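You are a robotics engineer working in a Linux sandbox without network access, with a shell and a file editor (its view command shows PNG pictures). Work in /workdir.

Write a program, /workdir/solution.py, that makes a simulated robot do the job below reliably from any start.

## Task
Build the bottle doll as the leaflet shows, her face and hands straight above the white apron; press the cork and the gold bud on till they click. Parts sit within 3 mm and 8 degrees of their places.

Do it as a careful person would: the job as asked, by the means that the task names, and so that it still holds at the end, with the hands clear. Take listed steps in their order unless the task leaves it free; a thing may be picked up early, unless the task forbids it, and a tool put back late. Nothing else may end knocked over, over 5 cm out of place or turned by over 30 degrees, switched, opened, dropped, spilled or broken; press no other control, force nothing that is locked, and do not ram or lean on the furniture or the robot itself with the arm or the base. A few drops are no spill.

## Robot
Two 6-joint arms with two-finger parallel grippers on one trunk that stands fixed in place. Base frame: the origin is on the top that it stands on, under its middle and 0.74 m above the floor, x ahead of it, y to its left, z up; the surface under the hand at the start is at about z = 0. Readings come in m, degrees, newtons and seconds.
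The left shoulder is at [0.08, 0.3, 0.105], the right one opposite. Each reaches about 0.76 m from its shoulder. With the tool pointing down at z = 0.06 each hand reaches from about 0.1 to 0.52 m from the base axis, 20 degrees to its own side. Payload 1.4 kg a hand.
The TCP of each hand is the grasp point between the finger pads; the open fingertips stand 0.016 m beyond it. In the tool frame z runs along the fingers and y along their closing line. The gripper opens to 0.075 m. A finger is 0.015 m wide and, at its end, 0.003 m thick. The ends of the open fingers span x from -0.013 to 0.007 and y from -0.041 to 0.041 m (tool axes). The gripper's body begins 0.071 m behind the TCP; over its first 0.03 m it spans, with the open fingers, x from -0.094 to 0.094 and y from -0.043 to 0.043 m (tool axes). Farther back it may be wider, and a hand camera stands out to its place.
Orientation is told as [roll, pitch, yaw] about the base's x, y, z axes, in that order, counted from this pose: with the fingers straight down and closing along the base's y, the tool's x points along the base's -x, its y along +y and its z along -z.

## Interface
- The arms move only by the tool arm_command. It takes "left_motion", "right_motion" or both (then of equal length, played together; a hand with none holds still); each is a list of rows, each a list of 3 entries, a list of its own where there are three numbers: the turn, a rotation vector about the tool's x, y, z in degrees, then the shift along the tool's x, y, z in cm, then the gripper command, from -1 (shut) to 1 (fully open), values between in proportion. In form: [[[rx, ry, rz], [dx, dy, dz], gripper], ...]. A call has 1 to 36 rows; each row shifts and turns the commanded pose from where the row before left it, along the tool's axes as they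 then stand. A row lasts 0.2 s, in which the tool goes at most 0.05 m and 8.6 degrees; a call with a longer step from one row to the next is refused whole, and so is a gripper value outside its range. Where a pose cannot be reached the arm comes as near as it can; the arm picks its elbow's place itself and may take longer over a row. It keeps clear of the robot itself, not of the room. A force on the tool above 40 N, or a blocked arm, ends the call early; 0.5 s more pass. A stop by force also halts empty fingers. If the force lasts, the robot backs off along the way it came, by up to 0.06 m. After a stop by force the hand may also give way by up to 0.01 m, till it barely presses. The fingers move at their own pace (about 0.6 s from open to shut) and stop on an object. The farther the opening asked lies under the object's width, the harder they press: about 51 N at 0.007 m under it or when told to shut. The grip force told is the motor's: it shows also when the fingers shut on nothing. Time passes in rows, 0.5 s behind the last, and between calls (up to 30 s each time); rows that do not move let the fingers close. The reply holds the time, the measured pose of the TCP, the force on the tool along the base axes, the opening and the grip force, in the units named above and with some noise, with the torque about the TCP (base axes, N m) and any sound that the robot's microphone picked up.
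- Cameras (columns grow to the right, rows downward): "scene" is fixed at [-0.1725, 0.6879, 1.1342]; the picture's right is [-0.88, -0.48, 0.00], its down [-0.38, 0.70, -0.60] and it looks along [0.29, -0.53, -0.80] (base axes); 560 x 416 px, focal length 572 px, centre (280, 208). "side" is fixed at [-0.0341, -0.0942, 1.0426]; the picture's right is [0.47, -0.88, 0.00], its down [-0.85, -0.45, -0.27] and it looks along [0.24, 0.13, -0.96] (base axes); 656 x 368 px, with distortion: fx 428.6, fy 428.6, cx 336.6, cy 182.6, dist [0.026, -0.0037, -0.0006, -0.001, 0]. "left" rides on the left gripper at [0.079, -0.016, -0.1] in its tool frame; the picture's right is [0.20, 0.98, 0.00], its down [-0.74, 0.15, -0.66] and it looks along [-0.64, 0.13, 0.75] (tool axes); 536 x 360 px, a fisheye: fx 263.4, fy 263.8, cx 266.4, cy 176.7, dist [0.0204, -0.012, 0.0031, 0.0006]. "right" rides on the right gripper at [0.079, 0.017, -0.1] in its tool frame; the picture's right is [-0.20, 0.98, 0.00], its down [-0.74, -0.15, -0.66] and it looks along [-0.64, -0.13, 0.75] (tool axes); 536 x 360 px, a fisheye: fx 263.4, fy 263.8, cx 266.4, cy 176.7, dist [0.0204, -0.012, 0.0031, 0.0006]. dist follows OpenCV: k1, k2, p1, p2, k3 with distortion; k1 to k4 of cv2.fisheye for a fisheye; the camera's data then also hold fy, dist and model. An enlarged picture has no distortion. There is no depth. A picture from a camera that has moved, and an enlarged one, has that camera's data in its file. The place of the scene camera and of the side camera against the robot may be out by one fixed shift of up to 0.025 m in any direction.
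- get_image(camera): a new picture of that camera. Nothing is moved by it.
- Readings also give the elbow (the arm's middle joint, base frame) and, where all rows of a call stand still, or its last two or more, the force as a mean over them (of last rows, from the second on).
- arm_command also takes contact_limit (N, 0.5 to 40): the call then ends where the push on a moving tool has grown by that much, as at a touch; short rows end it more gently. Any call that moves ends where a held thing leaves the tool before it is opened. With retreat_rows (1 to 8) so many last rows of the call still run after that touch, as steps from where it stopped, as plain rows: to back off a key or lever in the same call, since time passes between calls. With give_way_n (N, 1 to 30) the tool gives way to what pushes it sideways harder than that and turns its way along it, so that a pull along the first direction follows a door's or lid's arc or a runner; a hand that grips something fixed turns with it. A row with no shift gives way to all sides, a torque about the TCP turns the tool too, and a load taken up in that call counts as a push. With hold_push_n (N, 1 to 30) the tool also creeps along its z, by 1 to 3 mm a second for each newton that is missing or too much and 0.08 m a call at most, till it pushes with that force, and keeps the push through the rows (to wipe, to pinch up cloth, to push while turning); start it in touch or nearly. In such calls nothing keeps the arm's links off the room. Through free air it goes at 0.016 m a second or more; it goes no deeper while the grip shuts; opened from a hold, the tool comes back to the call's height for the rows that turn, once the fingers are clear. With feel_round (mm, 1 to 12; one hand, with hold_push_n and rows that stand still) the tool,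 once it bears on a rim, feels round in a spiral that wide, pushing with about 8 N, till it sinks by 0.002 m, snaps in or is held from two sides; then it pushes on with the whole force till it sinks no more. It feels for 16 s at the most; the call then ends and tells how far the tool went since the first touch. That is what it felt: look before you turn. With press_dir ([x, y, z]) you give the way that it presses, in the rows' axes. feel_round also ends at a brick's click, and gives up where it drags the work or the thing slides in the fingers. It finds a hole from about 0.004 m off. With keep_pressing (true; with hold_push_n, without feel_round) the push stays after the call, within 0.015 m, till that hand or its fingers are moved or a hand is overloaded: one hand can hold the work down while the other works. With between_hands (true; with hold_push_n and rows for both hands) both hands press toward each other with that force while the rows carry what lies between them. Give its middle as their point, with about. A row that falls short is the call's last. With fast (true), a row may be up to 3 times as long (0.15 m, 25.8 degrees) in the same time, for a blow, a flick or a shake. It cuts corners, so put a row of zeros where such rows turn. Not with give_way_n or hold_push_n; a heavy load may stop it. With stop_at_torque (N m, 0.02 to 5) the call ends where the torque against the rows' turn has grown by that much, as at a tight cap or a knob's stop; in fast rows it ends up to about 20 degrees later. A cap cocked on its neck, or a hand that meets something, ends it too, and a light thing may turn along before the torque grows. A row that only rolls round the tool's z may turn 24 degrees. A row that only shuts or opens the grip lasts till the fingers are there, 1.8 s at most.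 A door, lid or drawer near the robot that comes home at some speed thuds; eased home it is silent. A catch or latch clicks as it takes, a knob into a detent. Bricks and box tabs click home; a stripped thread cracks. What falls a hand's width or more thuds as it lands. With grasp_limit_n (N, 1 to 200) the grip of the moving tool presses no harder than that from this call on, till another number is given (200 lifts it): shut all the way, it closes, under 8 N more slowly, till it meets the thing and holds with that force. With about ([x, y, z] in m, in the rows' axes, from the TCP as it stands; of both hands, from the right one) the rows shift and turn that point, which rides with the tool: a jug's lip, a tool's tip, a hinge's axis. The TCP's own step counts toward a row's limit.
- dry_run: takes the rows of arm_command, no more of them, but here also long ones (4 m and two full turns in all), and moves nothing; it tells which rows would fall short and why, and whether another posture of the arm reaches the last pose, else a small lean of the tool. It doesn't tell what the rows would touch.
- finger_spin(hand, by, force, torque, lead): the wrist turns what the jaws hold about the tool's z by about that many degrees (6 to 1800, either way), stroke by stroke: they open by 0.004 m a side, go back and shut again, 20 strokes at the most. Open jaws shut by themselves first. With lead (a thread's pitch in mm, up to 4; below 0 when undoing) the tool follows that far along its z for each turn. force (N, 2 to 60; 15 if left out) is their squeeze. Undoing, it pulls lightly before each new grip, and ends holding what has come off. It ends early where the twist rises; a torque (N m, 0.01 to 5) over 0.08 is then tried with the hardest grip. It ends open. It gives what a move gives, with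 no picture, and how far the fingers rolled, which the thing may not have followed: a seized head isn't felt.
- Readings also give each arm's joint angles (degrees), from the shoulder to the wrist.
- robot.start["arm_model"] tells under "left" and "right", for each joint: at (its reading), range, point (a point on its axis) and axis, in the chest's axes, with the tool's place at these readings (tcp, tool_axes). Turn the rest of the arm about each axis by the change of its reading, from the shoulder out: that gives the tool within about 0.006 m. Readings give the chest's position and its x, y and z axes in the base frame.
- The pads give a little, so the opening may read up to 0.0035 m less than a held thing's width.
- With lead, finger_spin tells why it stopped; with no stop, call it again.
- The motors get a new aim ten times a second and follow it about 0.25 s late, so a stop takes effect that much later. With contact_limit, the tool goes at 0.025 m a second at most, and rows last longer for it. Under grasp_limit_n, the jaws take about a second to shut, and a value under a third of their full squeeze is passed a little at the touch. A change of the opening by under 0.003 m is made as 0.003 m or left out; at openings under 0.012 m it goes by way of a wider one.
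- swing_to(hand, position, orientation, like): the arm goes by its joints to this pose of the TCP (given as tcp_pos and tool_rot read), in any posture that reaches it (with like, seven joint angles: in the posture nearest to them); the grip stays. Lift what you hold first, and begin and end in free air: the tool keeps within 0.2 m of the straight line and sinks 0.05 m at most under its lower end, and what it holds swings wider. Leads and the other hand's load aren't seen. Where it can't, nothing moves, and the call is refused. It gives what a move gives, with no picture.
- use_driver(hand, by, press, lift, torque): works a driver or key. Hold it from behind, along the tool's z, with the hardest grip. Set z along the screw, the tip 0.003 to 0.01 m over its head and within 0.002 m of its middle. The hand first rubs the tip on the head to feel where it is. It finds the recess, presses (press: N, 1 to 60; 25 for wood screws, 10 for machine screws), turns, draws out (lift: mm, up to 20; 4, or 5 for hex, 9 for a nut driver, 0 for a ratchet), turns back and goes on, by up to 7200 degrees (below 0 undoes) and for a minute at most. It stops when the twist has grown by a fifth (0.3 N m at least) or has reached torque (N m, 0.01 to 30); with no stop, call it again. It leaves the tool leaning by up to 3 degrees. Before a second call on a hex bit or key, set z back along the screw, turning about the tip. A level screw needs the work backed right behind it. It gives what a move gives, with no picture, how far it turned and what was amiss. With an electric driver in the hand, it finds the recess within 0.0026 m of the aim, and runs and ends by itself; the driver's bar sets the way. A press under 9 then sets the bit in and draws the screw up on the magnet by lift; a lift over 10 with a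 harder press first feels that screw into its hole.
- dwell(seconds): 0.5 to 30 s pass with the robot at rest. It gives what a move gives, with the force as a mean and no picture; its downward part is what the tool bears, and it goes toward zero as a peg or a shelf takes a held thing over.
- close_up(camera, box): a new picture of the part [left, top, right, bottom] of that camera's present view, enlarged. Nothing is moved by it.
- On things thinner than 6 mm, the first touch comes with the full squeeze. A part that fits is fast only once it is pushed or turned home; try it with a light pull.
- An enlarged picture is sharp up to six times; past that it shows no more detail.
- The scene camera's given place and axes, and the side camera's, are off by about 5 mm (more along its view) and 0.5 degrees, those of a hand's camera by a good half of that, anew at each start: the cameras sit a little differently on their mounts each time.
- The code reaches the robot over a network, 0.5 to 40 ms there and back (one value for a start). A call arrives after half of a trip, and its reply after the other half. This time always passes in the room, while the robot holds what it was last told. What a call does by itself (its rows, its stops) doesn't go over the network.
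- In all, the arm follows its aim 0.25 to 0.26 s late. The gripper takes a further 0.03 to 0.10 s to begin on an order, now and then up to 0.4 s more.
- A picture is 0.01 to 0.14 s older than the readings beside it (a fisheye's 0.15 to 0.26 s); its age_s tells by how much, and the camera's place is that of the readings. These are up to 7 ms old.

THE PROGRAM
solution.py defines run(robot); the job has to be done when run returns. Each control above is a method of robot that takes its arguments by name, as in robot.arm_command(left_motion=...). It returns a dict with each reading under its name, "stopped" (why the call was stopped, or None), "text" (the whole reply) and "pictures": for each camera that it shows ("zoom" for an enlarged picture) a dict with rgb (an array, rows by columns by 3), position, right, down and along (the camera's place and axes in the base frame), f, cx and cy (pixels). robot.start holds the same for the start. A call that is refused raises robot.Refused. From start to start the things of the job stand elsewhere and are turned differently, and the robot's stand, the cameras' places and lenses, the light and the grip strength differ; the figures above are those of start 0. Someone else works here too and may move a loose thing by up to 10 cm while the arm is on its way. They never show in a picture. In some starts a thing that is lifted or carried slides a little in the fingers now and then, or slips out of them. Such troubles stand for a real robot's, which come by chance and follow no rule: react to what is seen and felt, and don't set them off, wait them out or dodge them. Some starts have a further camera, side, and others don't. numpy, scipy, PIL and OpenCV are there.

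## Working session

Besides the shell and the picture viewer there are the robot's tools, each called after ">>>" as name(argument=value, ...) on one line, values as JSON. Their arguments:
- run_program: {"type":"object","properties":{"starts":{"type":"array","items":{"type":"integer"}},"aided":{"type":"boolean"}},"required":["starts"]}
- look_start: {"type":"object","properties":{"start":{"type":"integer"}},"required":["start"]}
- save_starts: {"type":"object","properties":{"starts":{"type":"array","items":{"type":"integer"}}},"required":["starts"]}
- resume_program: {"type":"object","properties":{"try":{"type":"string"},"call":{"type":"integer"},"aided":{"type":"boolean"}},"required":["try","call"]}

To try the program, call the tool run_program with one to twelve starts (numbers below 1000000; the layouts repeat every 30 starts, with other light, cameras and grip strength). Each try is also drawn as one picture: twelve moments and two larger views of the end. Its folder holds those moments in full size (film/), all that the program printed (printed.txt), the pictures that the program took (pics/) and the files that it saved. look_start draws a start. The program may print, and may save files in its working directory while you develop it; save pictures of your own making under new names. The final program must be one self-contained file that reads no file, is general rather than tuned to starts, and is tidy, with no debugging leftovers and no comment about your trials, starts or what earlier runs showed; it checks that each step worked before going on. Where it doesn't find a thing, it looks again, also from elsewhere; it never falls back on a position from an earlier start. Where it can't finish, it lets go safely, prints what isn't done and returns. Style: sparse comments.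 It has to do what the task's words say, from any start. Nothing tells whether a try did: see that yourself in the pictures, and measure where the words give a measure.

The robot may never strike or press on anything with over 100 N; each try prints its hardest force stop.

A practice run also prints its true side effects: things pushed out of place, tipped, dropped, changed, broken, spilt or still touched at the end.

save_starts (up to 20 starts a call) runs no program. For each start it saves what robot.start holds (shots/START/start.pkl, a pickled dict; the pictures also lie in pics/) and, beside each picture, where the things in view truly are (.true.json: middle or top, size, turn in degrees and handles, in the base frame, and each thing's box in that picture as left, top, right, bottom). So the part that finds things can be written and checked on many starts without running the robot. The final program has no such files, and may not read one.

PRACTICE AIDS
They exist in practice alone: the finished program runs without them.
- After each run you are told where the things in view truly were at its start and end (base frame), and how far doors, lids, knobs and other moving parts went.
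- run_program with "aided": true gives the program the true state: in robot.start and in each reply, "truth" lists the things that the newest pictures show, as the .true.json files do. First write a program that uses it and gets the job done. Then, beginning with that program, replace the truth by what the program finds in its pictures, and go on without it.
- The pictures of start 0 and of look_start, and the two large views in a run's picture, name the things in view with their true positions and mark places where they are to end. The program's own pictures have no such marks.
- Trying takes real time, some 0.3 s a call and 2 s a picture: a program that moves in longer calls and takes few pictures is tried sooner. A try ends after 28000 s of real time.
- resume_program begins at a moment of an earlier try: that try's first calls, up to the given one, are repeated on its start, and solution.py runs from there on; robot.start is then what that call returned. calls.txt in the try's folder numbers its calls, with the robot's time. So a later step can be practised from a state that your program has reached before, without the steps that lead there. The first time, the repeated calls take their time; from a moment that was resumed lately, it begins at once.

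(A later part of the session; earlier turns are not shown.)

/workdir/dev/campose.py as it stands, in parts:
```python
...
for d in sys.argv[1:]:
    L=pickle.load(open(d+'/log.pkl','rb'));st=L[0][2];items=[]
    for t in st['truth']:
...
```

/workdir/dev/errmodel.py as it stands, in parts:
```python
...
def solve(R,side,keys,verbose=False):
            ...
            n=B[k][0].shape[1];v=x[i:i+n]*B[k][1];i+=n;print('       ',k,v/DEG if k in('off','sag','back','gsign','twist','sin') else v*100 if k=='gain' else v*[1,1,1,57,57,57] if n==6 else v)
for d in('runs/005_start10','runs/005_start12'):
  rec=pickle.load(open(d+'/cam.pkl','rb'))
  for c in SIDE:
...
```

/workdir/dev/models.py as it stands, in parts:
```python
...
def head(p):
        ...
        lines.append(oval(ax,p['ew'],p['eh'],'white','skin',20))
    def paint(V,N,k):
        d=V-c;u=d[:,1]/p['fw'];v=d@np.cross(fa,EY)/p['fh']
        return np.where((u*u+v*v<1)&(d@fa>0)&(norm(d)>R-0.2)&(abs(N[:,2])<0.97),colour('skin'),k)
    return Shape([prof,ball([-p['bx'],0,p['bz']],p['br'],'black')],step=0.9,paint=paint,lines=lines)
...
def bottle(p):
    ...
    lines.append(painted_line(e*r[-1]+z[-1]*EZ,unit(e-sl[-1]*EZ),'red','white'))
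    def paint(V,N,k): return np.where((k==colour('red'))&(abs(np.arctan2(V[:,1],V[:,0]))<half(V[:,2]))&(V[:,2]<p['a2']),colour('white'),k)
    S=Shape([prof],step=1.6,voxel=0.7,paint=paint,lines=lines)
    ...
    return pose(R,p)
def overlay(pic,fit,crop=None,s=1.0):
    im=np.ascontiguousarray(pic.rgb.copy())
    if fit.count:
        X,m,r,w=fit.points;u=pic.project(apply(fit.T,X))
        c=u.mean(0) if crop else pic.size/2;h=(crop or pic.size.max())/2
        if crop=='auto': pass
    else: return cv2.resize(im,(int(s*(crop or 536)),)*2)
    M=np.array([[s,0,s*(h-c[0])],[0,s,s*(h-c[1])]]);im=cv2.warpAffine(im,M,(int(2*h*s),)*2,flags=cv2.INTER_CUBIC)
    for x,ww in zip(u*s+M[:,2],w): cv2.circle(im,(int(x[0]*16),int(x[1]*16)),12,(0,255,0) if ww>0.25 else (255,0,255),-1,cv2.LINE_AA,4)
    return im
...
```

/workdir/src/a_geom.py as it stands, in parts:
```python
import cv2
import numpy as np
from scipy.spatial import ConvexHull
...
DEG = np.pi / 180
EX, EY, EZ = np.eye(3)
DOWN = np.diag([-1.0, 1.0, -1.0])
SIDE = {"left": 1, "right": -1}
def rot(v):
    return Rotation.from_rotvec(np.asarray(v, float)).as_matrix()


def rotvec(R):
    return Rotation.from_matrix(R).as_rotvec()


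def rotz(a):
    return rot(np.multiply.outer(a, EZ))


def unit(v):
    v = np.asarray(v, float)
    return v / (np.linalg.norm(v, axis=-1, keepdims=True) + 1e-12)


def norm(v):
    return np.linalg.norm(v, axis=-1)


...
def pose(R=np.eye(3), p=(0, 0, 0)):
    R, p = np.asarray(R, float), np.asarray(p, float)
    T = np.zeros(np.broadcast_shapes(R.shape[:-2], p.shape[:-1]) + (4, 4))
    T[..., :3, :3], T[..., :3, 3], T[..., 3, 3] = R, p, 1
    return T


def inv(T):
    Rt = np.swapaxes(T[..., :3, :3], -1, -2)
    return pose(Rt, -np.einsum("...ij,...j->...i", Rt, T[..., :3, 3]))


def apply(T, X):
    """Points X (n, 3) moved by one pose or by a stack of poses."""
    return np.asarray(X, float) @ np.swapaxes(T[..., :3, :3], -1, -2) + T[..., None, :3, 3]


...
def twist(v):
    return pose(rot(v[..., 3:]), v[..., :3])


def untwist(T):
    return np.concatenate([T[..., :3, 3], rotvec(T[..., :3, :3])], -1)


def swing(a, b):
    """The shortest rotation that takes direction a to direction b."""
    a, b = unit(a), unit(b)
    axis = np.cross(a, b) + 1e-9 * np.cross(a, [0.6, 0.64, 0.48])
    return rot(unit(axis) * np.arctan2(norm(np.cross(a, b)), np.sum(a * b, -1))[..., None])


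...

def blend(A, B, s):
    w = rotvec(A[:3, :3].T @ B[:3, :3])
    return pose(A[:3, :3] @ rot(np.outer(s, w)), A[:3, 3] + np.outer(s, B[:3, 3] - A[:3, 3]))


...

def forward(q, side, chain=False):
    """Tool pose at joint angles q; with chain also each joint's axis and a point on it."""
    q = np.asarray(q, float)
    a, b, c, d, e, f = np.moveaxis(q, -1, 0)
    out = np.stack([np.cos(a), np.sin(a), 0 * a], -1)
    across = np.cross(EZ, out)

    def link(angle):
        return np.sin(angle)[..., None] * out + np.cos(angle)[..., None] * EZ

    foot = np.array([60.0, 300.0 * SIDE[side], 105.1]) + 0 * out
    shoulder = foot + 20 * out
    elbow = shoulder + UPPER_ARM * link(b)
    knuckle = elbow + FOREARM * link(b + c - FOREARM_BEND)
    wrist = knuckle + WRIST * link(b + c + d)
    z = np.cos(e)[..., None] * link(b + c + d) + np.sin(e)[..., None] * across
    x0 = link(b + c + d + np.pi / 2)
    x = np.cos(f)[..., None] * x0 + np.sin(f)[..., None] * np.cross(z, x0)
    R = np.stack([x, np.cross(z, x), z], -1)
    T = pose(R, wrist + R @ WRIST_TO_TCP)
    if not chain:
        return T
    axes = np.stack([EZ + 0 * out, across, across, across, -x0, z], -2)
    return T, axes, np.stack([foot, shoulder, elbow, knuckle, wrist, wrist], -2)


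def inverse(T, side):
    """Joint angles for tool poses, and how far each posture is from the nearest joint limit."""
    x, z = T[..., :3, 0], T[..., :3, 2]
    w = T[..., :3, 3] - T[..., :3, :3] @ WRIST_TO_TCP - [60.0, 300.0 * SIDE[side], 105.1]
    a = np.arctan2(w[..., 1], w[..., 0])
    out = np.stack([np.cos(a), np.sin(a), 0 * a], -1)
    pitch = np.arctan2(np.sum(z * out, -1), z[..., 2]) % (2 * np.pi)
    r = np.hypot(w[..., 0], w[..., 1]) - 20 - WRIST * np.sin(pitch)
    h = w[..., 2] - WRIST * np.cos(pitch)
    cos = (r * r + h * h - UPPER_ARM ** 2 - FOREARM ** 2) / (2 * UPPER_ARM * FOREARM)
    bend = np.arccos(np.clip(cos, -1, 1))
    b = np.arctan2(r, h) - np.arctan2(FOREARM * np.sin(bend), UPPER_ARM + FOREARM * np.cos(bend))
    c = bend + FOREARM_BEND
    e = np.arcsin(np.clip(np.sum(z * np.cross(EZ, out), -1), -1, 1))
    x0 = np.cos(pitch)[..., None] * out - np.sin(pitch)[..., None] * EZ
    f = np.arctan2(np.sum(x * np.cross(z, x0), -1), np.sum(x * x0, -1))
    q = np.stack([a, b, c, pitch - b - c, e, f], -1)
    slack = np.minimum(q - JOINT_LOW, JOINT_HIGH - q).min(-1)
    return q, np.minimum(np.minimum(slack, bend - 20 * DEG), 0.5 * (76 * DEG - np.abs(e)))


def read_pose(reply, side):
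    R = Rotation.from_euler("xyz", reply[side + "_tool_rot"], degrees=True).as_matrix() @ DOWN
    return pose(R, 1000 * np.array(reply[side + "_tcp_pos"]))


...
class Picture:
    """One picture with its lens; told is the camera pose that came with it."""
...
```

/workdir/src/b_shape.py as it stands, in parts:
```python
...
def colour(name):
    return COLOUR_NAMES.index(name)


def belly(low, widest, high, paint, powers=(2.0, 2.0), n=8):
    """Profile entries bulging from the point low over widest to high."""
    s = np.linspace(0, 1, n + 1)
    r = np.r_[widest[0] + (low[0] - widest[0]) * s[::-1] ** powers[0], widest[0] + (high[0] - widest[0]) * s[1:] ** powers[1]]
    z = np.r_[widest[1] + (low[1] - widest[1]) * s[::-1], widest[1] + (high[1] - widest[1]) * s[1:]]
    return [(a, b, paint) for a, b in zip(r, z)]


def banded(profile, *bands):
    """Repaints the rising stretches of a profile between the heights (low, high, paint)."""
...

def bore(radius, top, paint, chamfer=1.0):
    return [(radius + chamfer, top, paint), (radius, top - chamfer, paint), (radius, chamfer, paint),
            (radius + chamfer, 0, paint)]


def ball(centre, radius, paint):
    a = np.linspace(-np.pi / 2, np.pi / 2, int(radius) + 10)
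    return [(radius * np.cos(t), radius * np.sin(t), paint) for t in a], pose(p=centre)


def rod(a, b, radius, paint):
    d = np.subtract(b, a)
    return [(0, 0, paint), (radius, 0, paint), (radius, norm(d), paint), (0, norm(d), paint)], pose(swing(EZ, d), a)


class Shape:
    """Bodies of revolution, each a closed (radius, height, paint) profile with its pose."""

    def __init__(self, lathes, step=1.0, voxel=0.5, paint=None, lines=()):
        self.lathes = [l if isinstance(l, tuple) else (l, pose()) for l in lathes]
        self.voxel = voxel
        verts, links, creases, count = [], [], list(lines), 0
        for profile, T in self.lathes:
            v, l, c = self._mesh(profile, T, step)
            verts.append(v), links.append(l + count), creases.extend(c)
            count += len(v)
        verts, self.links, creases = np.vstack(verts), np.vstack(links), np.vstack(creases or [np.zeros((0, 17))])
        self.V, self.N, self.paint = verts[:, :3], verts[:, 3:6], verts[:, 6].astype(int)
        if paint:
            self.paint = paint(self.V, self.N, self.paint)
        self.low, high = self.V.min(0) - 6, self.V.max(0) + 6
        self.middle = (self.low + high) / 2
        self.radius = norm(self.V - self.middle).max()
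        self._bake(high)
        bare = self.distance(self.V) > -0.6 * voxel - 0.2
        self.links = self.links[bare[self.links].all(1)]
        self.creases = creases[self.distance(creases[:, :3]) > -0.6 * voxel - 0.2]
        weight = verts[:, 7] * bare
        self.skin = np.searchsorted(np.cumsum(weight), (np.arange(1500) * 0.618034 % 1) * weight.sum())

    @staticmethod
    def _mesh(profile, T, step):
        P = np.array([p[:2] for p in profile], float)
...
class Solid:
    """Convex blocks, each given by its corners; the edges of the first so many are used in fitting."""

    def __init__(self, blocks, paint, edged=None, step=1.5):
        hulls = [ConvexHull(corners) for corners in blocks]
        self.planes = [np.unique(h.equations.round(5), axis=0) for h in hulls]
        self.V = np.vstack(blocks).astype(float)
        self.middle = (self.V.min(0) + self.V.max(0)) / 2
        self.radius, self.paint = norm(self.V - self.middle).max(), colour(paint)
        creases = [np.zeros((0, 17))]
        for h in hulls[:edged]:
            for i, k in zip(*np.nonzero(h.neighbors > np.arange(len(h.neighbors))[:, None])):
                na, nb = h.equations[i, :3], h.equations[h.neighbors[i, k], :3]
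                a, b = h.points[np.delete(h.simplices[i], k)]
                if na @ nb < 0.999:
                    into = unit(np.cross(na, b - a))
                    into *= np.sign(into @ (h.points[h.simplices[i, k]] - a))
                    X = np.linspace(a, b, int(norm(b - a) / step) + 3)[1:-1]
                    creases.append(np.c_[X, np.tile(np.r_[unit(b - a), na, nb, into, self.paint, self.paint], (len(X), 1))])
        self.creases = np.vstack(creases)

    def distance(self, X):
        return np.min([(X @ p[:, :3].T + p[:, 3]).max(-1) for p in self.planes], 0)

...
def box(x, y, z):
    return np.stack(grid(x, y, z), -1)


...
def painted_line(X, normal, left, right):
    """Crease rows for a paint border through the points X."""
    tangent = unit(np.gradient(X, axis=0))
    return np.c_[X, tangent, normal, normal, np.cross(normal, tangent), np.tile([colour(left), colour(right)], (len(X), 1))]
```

View /tmp/c.png

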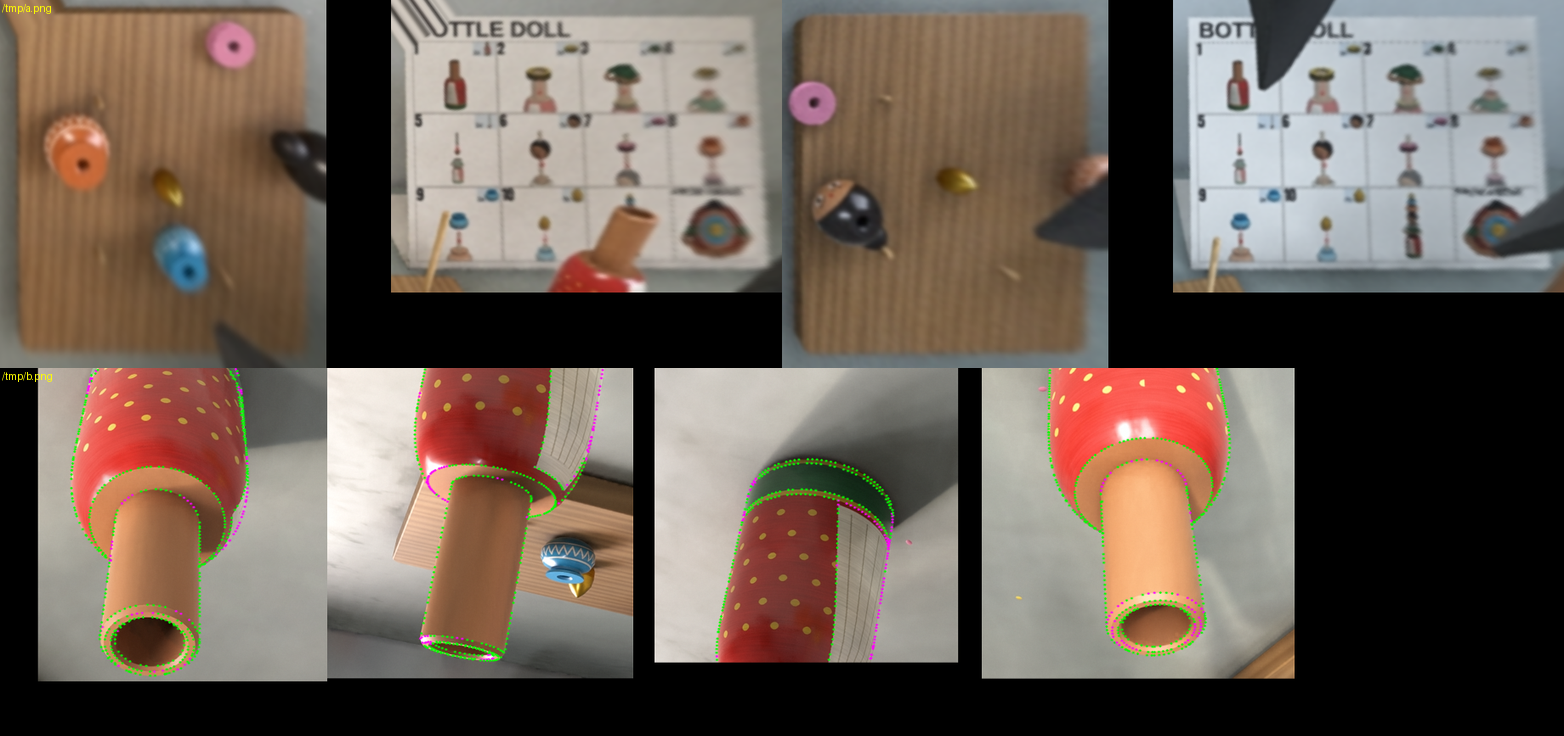

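```bash
cd /workdir; cat dev/par.json | python3 -c "
import json,sys
for k,v in json.load(sys.stdin).items():
    if k in('bodice','head','cork'): print(k,{a:round(b,1) for a,b in v.items()})"
python3 - <<'E'
s=open('/workdir/src/a_geom.py').read()
s=s.replace("import cv2\n","from functools import lru_cache\n\nimport cv2\n",1)
s=s.replace('''def swing(a, b):''','''def adjoint(T):
    R = T[:3, :3]
    return np.block([[R, np.cross(T[:3, 3], R.T).T], [np.zeros((3, 3)), R]])


def spread(mm, degrees):
    return np.r_[np.ones(3) * mm, np.ones(3) * degrees * DEG]


def bearing(v):
    return np.arctan2(v[..., 1], v[..., 0])


def swing(a, b):''')
s=s.replace('''def forward(q''','''def foot_of(side):
    return np.array([60.0, 300.0 * SIDE[side], 105.1])


def forward(q''')
s=s.replace("foot = np.array([60.0, 300.0 * SIDE[side], 105.1]) + 0 * out","foot = foot_of(side) + 0 * out").replace("WRIST_TO_TCP - [60.0, 300.0 * SIDE[side], 105.1]","WRIST_TO_TCP - foot_of(side)").replace("a = np.arctan2(w[..., 1], w[..., 0])","a = bearing(w)")
s=s.replace('''def blend(A''','''def spaced(low, high, step):
    return np.arange(low, high + step / 2, step)


def blend(A''')
open('/workdir/src/a_geom.py','w').write(s)
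E
cat > src/c_parts.py <<'E'


# ---------------------------------------------------------------- the kit

def bottle_shape():
    body = belly((27.8, 0), (28, 44), (20.1, 80), "red", (2, 3.9), 10)
    body = banded(body[:-1] + [(20.1, 80, "skin")], (0, 1.7, "yellow"), (1.7, 12.4, "green"), (12.4, 14.3, "yellow"))
    neck = [(12.5, 80, "skin"), (12.5, 128.7, "skin"), (11.2, 130, "skin"), (9.7, 130, "skin"), (8.7, 129, "any"),
            (8.7, 95, "any"), (0, 95, "any")]

    def half_apron(z):
        return np.interp(z, [14, 76], [39.4, 21.4]) * DEG

    def border(angle, z, left, right):
        r, higher = (np.interp(h, [p[1] for p in body], [p[0] for p in body]) for h in (z, z + 1))
        e = np.c_[np.cos(angle), np.sin(angle), 0 * angle]
        return painted_line(e * r[:, None] + np.outer(z, EZ), unit(e + np.outer(r - higher, EZ)), left, right)

    def apron(V, paint):
        front = (np.abs(bearing(V)) < half_apron(V[:, 2])) & (V[:, 2] < 76.7)
        return np.where(front & (paint == colour("red")), colour("white"), paint)

    z = np.linspace(16, 76, 50)
    lines = [border(half_apron(z), z, "white", "red"), border(-half_apron(z), z, "red", "white")]
    return Shape([[(0, 0, "any")] + body + neck], 1.6, 0.7, apron, lines)


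def bodice_shape():
    lathes = [belly((17.3, 0), (19.4, 19.3), (16.4, 28), "green", (1.1, 2.2), 5) + bore(12.9, 28, "green", 1.0)]
    arm = np.array([[0.1, 19.3, 21.6], [2.1, 28.8, 15.6], [8.6, 33, 8.2], [21.7, 21.2, 8.1], [24.8, 4.5, 12.4]])
    for P in (arm, arm * [1, -1, 1]):
        lathes += [rod(P[0], P[1], 4.6, "green"), ball(P[2], 3.3, "skin"), ball(P[3], 3.3, "skin"), ball(P[4], 4.5, "skin")]
        lathes += [rod(a, b, 3.3, "skin") for a, b in zip(P[1:], P[2:])]
    return Shape(lathes)


def head_shape():
    radius, middle = 19.5, 18 * EZ
    skull = [(radius * np.cos(t), 18 + radius * np.sin(t), "black") for t in np.linspace(-1, 1, 25) * np.arcsin(18 / radius)]

    def oval(turn, rise, width, height, inside, outside):
        t = np.linspace(0, 2 * np.pi, int(7 * width))
        y, z = width * np.cos(t) / radius, height * np.sin(t) / radius
        N = np.c_[np.sqrt(1 - y * y - z * z), y, z] @ (rotz(turn * DEG) @ rot(-rise * DEG * EY)).T
        line = painted_line(middle + radius * N, N, inside, outside)
        return line[line[:, 2] > 0.3]

    def face(V, paint):
        d = (V - middle) @ rot(22 * DEG * EY)
        inside = (d[:, 0] > 0) & (np.hypot(d[:, 1] / 17.5, d[:, 2] / 17.1) < 1) & (norm(d) > radius - 0.2)
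        return np.where(inside, colour("skin"), paint)

    lines = [oval(0, -22, 17.5, 17.1, "skin", "black")] + [oval(s, 3.4, 3.7, 2, "white", "skin") for s in (21, -21)]
    return Shape([skull + bore(3.3, 36, "black"), ball([-21.9, 0, 16.9], 9.1, "black")], 0.9, paint=face, lines=lines)


def pot_shape(radius, height, paint):
    r, h = radius, height
    wall = belly((0.56 * r, 0), (r, 0.42 * h), (0.555 * r, 0.85 * h), paint, (2.2, 2.1))
    wall += [(0.555 * r, 0.89 * h, paint), (0.693 * r, 0.935 * h, paint), (0.693 * r, h, paint)]
    wall = banded(wall, (0.133 * h, 0.17 * h, "white"), (0.17 * h, 0.584 * h, "any"), (0.584 * h, 0.668 * h, "white"))
    return Shape([wall + bore(3.4, h, paint)], 0.8)


def ring_shape(radius, height, hole, paint):
    return Shape([[(radius, 0, paint), (radius, height, paint)] + bore(hole, height, paint)], 0.8)


def necklace_shape():
    pearls = [ball(rotz(a) @ [17.8, 0, 4.5], 4.1, "white") for a in np.arange(14) * np.pi / 7]
    return Shape([[(15, 0, "gold"), (15, 6, "gold")] + bore(12.9, 6, "gold")] + pearls, 0.9)


def cork_shape():
    return Shape([[(0, -13, "any"), (7, -13, "any"), (8.3, -11, "any"), (8.3, 0, "skin"), (12.5, 0, "skin"), (12.5, 5, "skin"),
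                   (3, 5, "stem"), (3, 108.5, "stem"), (2, 109.5, "stem"), (0, 109.5, "stem")]])


def bud_shape():
    socket = [(0, 22, "gold"), (0, 11, "any"), (3.2, 11, "any"), (3.2, 0.8, "gold"), (4, 0, "gold")]
    return Shape([belly((6.7, 0), (8.3, 7.4), (0.7, 22), "gold", (3.1, 1.9), 6) + socket], 0.6)


NECK_TOP, STEM_TOP = 130.0, 239.5


class Part:
    """seat and entry: the height of its foot on the finished doll, and where it first meets the neck or stem."""

    def __init__(self, shape, paint, seat, entry, width, holds, faces=False, flips=False, clicks=False):
        self.shape, self.paint, self.seat, self.entry, self.width, self.holds = shape, paint, seat, entry, width, holds
        self.faces, self.flips, self.clicks = faces, flips, clicks
        self.centre = EZ * shape.middle[2]


def make_kit():
    return {
        "bottle": Part(bottle_shape(), "red", 0, 0, 25, [104, 116], faces=True),
        "sash": Part(ring_shape(20.7, 10, 12.9, "yellow"), "yellow", 80, NECK_TOP, 41.4, [7], flips=True),
        "bodice": Part(bodice_shape(), "green", 90, NECK_TOP, 38.8, [20], faces=True),
        "necklace": Part(necklace_shape(), "white", 118, NECK_TOP, 43.5, [4.8]),
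        "cork": Part(cork_shape(), "stem", 130, NECK_TOP + 13, 6, [24, 36, 50], clicks=True),
        "head": Part(head_shape(), "black", 135, STEM_TOP, 39, [18], faces=True),
        "pad": Part(ring_shape(14.1, 8, 3.4, "pink"), "pink", 171, STEM_TOP, 28.2, [5.5], flips=True),
        "large pot": Part(pot_shape(21, 28, "orange"), "orange", 179, STEM_TOP, 42, [11.8]),
        "small pot": Part(pot_shape(16, 22, "blue"), "blue", 207, STEM_TOP, 32, [9.3]),
        "bud": Part(bud_shape(), "gold", 229, STEM_TOP, 16.6, [7.5], clicks=True),
    }


BOARD_TOP = 18.0
BOARD = Solid([box([-120, 120], [-100, 100], [0, BOARD_TOP])], "wood", step=3)
PEGS = np.array([[x, y, z] for x, y in ((-59, 44), (47, 43), (59, -44), (-47, -43), (0, 0)) for z in (21, 25)], float)
SHEET = pose(rot(27 * DEG * EY))
LEAFLET = Solid([apply(SHEET, box([0, 3], [-210, 210], [0, 297]))], "white", step=5)

# Sections through a finger: z, its edges in x, its inner and outer face in y.
FINGER = [(16, -6, 7, 0, 2.5), (-15, -31, 7, 0, 7.5), (-55, -66, 7, 0, 27)]


@lru_cache(maxsize=200)
def hand_shape(gap, whole=True):
    """The gripper in its tool frame; whole adds what lies behind its own camera."""
    cuts = [np.array([[far, inner, z], [near, inner, z], [near, outer, z], [far, inner + 2.5, z]]) + EY * gap / 2
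            for z, far, near, inner, outer in FINGER]
    root = np.vstack([cuts[2], box([-98, 7], [gap / 2, gap / 2 + 27], [-72, -58]), [[-53, gap / 2, -40]]])
    pieces = [np.vstack(cuts[:2]), np.vstack(cuts[1:]), root]
    blocks = [piece * [1, s, 1] for piece in pieces for s in (1, -1)] + [box([-98, 7], [-43, 43], [-90, -68])]
    if whole:
        blocks += [box([-76, -12], [-32, 32], [-235, -90]), box([70, 100], [-30, 30], [-128, -96]),
                   box([-15, 75], [-20, 20], [-132, -112])]
    shape = Solid(blocks, "grey", 0 if whole else 4, 0.8, [0, 0, 1, 1, 3, 3, 4, 5, 6, 5])
    shape.creases = shape.creases[shape.creases[:, 2] > -45]
    return shape
E
python3 - <<'E'
s=open('/workdir/src/b_shape.py').read()
s=s.replace("self.paint = paint(self.V, self.N, self.paint)","self.paint = paint(self.V, self.paint)")
s=s.replace("def bore(radius, top, paint, chamfer=1.0)","def bore(radius, top, paint, chamfer=1.2)")
s=s.replace('''    def __init__(self, blocks, paint, edged=None, step=1.5):
''','''    def __init__(self, blocks, paint, edged=None, step=1.5, padding=None):
        self.padding = np.array(padding or [0] * len(blocks), float)[:len(blocks)]
''')
s=s.replace('''        self.V = np.vstack(blocks).astype(float)
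''','''        self.V = np.vstack([h.points[h.vertices] for h in hulls])
        self.V_padding = np.repeat(self.padding, [len(h.vertices) for h in hulls])
''')
s=s.replace("np.min([(X @ p[:, :3].T + p[:, 3]).max(-1) for p in self.planes], 0)","np.min([(X @ p[:, :3].T + p[:, 3]).max(-1) - extra for p, extra in zip(self.planes, self.padding)], 0)")
s=s.replace('''        self.skin = np.searchsorted(np.cumsum(weight), (np.arange(1500) * 0.618034 % 1) * weight.sum())
''','''        self.skin = np.searchsorted(np.cumsum(weight), (np.arange(1500) * 0.618034 % 1) * weight.sum())
        self.points = scattered(self.V[bare], 500)
        self.lathes = None
''').replace("        self.lathes = None\n","")
s=s.replace('''class Shape:''','''def scattered(X, count):
    """Points of X in such an order that any first few are evenly spread."""
    X = X[::1 + len(X) // 6000]
    picks, gaps = [], norm(X - X.mean(0)) + 1e3
    for _ in range(count):
        picks.append(X[gaps.argmax()])
        gaps = np.minimum(gaps, norm(X - picks[-1]))
    return np.array(picks)


class Shape:''')
open('/workdir/src/b_shape.py','w').write(s)
s=open('/workdir/dev/models.py').read()
s=s.replace("def paint(V,N,k):\n        d=V-c","def paint(V,k):\n        d=V-c").replace("&(abs(N[:,2])<0.97)","").replace("def paint(V,N,k): return","def paint(V,k): return")
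open('/workdir/dev/models.py','w').write(s)
E
cat > src/e_belief.py <<'E'


# ---------------------------------------------------------------- what is where

# An arm's errors: joint zeros, shift and tilt of its foot, sag per N m, and a rest that wanders with posture.
WANDER = spread(0.8, 0.15)
ARM_MEAN = np.r_[np.zeros(9), np.array([0, -1, 0.04, 0.1, 0.1, 0.4]) * DEG, np.zeros(6)]
ARM_SPREAD = np.r_[np.array([0.7, 0.8, 1.2, 3, 2, 2]) * DEG, 20, 12, 10,
                   np.array([0.4, 0.5, 0.04, 0.08, 0.2, 0.3]) * DEG, WANDER]
BASE_PLAY = 0.13 * DEG


def gravity_torques(T, axes, points):
    masses = [(1.1, points[..., 2, :], 1), (0.9, points[..., 3, :], 2), (0.9, apply(T, [[-44, 0, -90]])[..., 0, :], 4)]
    return np.stack([sum(np.sum(np.cross(at - points[..., j, :], -0.00981 * kg * EZ) * axes[..., j, :], -1)
                         for kg, at, last in masses if j <= last) for j in (1, 2, 3, 4)], -1)


class Belief:
    """A Kalman filter over both arms' errors, the camera mounts and the pose of each thing on its parent."""

    def __init__(self, reply):
        self.P, self.at = np.zeros((0, 0)), {}
        self.parent, self.local = {}, {}
        self.error, self.read, self.gap, self.play = {}, {}, {}, {}
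        for side in SIDE:
            self._reset(side, np.diag(ARM_SPREAD ** 2))
            self.error[side], self.read[side], self.play[side] = ARM_MEAN.copy(), read_pose(reply, side), 0.0
            T, J = self.trace(side)
            self.update(J[:3], (inv(T) @ self.read[side])[:3, 3], 36 * np.eye(3))
            mount = inv(self.read[side]) @ Picture(reply["pictures"][side], side).told
            self.put(side + " camera", side, mount, spread(3, 0.35))
        self.note(reply)

    def _reset(self, name, covariance):
        if name not in self.at:
            self.at[name] = slice(len(self.P), len(self.P) + len(covariance))
            self.P = np.pad(self.P, (0, len(covariance)))
        i = self.at[name]
        self.P[i], self.P[:, i] = 0, 0
        self.P[i, i] = covariance

    def put(self, name, parent, T, sigma, about=(0, 0, 0)):
        self.parent[name], self.local[name] = parent, T
        self._reset(name, np.zeros((6, 6)))
        self.loosen(name, sigma, about)

    def loosen(self, name, sigma, about=(0, 0, 0)):
        A = adjoint(pose(p=about)) * sigma
        self.P[self.at[name], self.at[name]] += A @ A.T

    def forget(self, name):
        self.parent.pop(name, None)

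    def recast(self, name, T):
        """Moves a thing's own frame by T without moving the thing, as its symmetry allows."""
        self.local[name] = self.local[name] @ T
        J = np.zeros((6, len(self.P)))
        J[:, self.at[name]] = adjoint(inv(T))
        self._substitute(name, J)

    def hand_over(self, name, parent):
        (T, J), (base, K) = self.trace(name), self.trace(parent)
        self.parent[name], self.local[name] = parent, inv(base) @ T
        self._substitute(name, J - adjoint(inv(self.local[name])) @ K)

    def _substitute(self, name, J):
        A = np.eye(len(self.P))
        A[self.at[name]] = J
        self.P = A @ self.P @ A.T

    def note(self, reply):
        for side in SIDE:
            before, now = self.read[side], read_pose(reply, side)
            turn = inverse(now, side)[0][0] - inverse(before, side)[0][0]
            self.play[side] = np.clip(self.play[side] + turn, -BASE_PLAY, BASE_PLAY)
            step = untwist(inv(before) @ now)
            kept = np.exp(-norm(step[:3]) / 200 - norm(step[3:]) / (50 * DEG))
            i = np.arange(len(self.P))[self.at[side]][-6:]
            self.P[i] *= kept
            self.P[:, i] *= kept
            self.P[i, i] += (1 - kept ** 2) * WANDER ** 2
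            self.error[side][-6:] *= kept
            self.read[side], self.gap[side] = now, 1000 * reply[side + "_finger_gap"]

    def truly(self, side, read):
        """Where the hand is when it reads so."""
        e, q = self.error[side], inverse(read, side)[0]
        bent = q + e[:6]
        bent[..., 1:5] += e[11:15] * gravity_torques(*forward(q, side, True))
        bent[..., 0] -= self.play[side]
        R, foot = rot(np.r_[e[9:11], 0]), foot_of(side)
        return pose(R, foot + e[6:9] - R @ foot) @ forward(bent, side) @ twist(e[15:])

    def reading_for(self, side, T, rounds=4):
        read = T
        for _ in range(rounds):
            sound = inverse(read, side)[1] > -15 * DEG
            read = np.where(sound[..., None, None], read @ inv(self.truly(side, read)) @ T, read)
        return read

    def where(self, name):
        if name in SIDE:
            return self.truly(name, self.read[name])
        return pose() if name == "table" else self.where(self.parent[name]) @ self.local[name]

    def trace(self, name):
        """A thing's pose, and how its twist depends on the state."""
        J = np.zeros((6, len(self.P)))
        if name == "table":
            return pose(), J
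        if name in SIDE:
            T, axes, points = forward(inverse(self.read[name], name)[0], name, True)
            joints = adjoint(inv(T)) @ np.c_[np.cross(points, axes), axes].T
            foot = adjoint(inv(T) @ pose(p=points[0]))[:, :5]
            J[:, self.at[name]] = np.c_[joints, foot, joints[:, 1:5] * gravity_torques(T, axes, points), np.eye(6)]
            return self.where(name), J
        base, J = self.trace(self.parent[name])
        J = adjoint(inv(self.local[name])) @ J
        J[:, self.at[name]] += np.eye(6)
        return base @ self.local[name], J

    def update(self, J, miss, noise, gate=np.inf):
        """Takes in a measurement J @ state = miss unless it is too surprising; tells how surprising it was."""
        S = J @ self.P @ J.T + noise
        surprise = float(np.sqrt(miss @ np.linalg.solve(S, miss)))
        if surprise > gate:
            return surprise
        K = np.linalg.solve(S, J @ self.P).T
        A = np.eye(len(self.P)) - K @ J
        self.P = A @ self.P @ A.T + K @ noise @ K.T
        for name, i in self.at.items():
            if name in SIDE:
                self.error[name] += (K @ miss)[i]
            else:
                self.local[name] = self.local[name] @ twist((K @ miss)[i])
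        return surprise

    def stand(self, name, height):
        """Takes in that the thing stands upright at that height."""
        T, J = self.trace(name)
        A = np.zeros((3, 6))
        A[0, :3], A[1:, 3:] = T[2, :3], T[:2, :3]
        miss = np.r_[height - T[2, 3], rotvec(swing(T[:3, 2], EZ))[:2]]
        self.update(A @ J, miss, np.diag([0.3, 0.2 * DEG, 0.2 * DEG]) ** 2)
E
cat > dev/lib.py <<'E'
import pickle,time,sys,glob,os,json
for f in sorted(glob.glob('/workdir/src/*.py')): exec(compile(open(f).read(),f,'exec'))
np.set_printoptions(precision=2,suppress=True,linewidth=200)
_s=open('/workdir/dev/models.py').read();exec(_s[_s.index('def overlay'):])
E
cat > /tmp/t.py <<'E'
exec(open('/workdir/dev/lib.py').read())
t=time.time();K=make_kit();print(time.time()-t)
for d in('runs/005_start10','runs/005_start12'):
    rec=pickle.load(open(d+'/cam.pkl','rb'));st=pickle.load(open(d+'/log.pkl','rb'))[0][2];B=Belief(st);B.put('w','table',pose(),spread(0,0));E=[]
    for r in rec:
        s=r['c'];rep=dict(st);rep[s+'_tcp_pos']=r['H'][:3,3]/1000;rep[s+'_tool_rot']=Rotation.from_matrix(r['H'][:3,:3]@DOWN).as_euler('xyz',degrees=True)
        o='left' if s=='right' else 'right';H=B.read[o];rep[o+'_tcp_pos']=H[:3,3]/1000;rep[o+'_tool_rot']=Rotation.from_matrix(H[:3,:3]@DOWN).as_euler('xyz',degrees=True);B.note(rep)
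        if r['fit'].score<.3: continue
        B.local[s+' camera']=inv(r['mount'])
        T,J=B.trace(s);Ht=inv(r['fit'].T)@r['mount'];e=untwist(inv(T)@Ht);W=r['fit'].root@adjoint(Ht)*.5
        E.append(np.r_[e[:3],e[3:]/DEG,B.update(W@J,W@e,np.eye(6),8)])
    print(np.array(E)[[0,1,2,3,4,-36,-35,-34,-33]],np.median(np.abs(E),0))
    for s in SIDE: H=read_pose(st,s);print('home error',(B.truly(s,H)-H)[:3,3],untwist(inv(H)@B.truly(s,B.reading_for(s,H))))
E
python3 /tmp/t.py
```

```text
bodice {'H': 28, 'r0': 17.3, 'r2': 19.4, 'zw': 19.3, 'k0': 1.1, 'k1': 2.2, 'r3': 16.4, 'h': 12.9, 'ch': 1.0, 'x0': 0.1, 'y0': 19.3, 'z0': 21.6, 'x1': 2.1, 'y1': 28.8, 'z1': 15.6, 'x2': 8.6, 'y2': 33.0, 'z2': 8.2, 'x3': 21.7, 'y3': 21.2, 'z3': 8.1, 'x4': 24.9, 'y4': 4.5, 'z4': 12.4, 'rs': 4.6, 'ra': 3.4, 'rh': 4.5}
head {'R': 19.5, 'H': 36, 'h': 3.2, 'ch': 1.2, 'fe': 22.1, 'fw': 17.5, 'fh': 17.1, 'ea': 20.9, 'ee': 3.4, 'ew': 3.7, 'eh': 2.0, 'bx': 21.9, 'bz': 16.9, 'br': 9.2}
cork {'H': 109.5, 'p0': 7, 'p1': 8.3, 'r': 12.5, 't': 5.0, 's': 3.0, 's1': 2.0, 'cz': 0.1}
6.476729154586792
[[28.54 -2.05  9.45  6.    1.45  2.7   3.  ]
 [ 3.08 -6.33 -0.33 -0.26 -0.47 -0.17  2.4 ]
 [-2.7  -1.24  0.89  0.06  0.33  0.12  1.78]
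 [-0.39 -4.15 -1.58 -0.5  -0.29 -0.23  3.04]
 [ 1.45 -1.21 -1.4  -0.55 -0.19 -0.14  2.13]
 [-2.14  4.02 -2.98  1.46 -0.92  1.99  1.14]
 [ 0.65 -2.46 -0.07 -0.27  0.11 -0.03  0.89]
 [ 2.51  0.29  0.2   0.14 -0.12 -0.22  1.63]
 [ 2.48  1.12  0.86  0.36 -0.15 -0.1   1.87]] [1.1  1.29 0.76 0.17 0.26 0.15 1.91]
home error [-4.02  2.23  1.6 ] [-0. -0.  0. -0. -0. -0.]
home error [-1.   -1.    0.07] [ 0.  0. -0. -0. -0.  0.]
[[ 0.8  -0.54 -2.83 -0.04 -1.53  0.05  0.98]
 [ 1.04 -2.36  4.6   0.26 -0.45  0.2   3.06]
 [ 1.27 -2.36 -1.46 -0.25 -0.22  0.32  2.07]
 [-2.43 -3.26 -3.9   0.03  0.11 -0.32  2.12]
 [-0.05 -1.01 -2.45 -0.08 -0.5   0.4   2.02]
 [-0.37  3.71 -2.46  0.37 -0.2   0.37  0.69]
 [ 0.4  -3.32 -0.97 -0.31  0.12 -0.07  1.2 ]
 [ 3.85 -0.68 -0.11  0.28 -0.48  0.03  2.68]
 [ 2.39  0.99  0.92  0.32 -0.25  0.11  2.32]] [0.78 1.01 0.71 0.15 0.19 0.11 1.77]
home error [-1.75  0.42  0.45] [ 0.  0.  0.  0. -0. -0.]
home error [-0.88 -0.63  0.32] [ 0. -0.  0. -0.  0.  0.]
```

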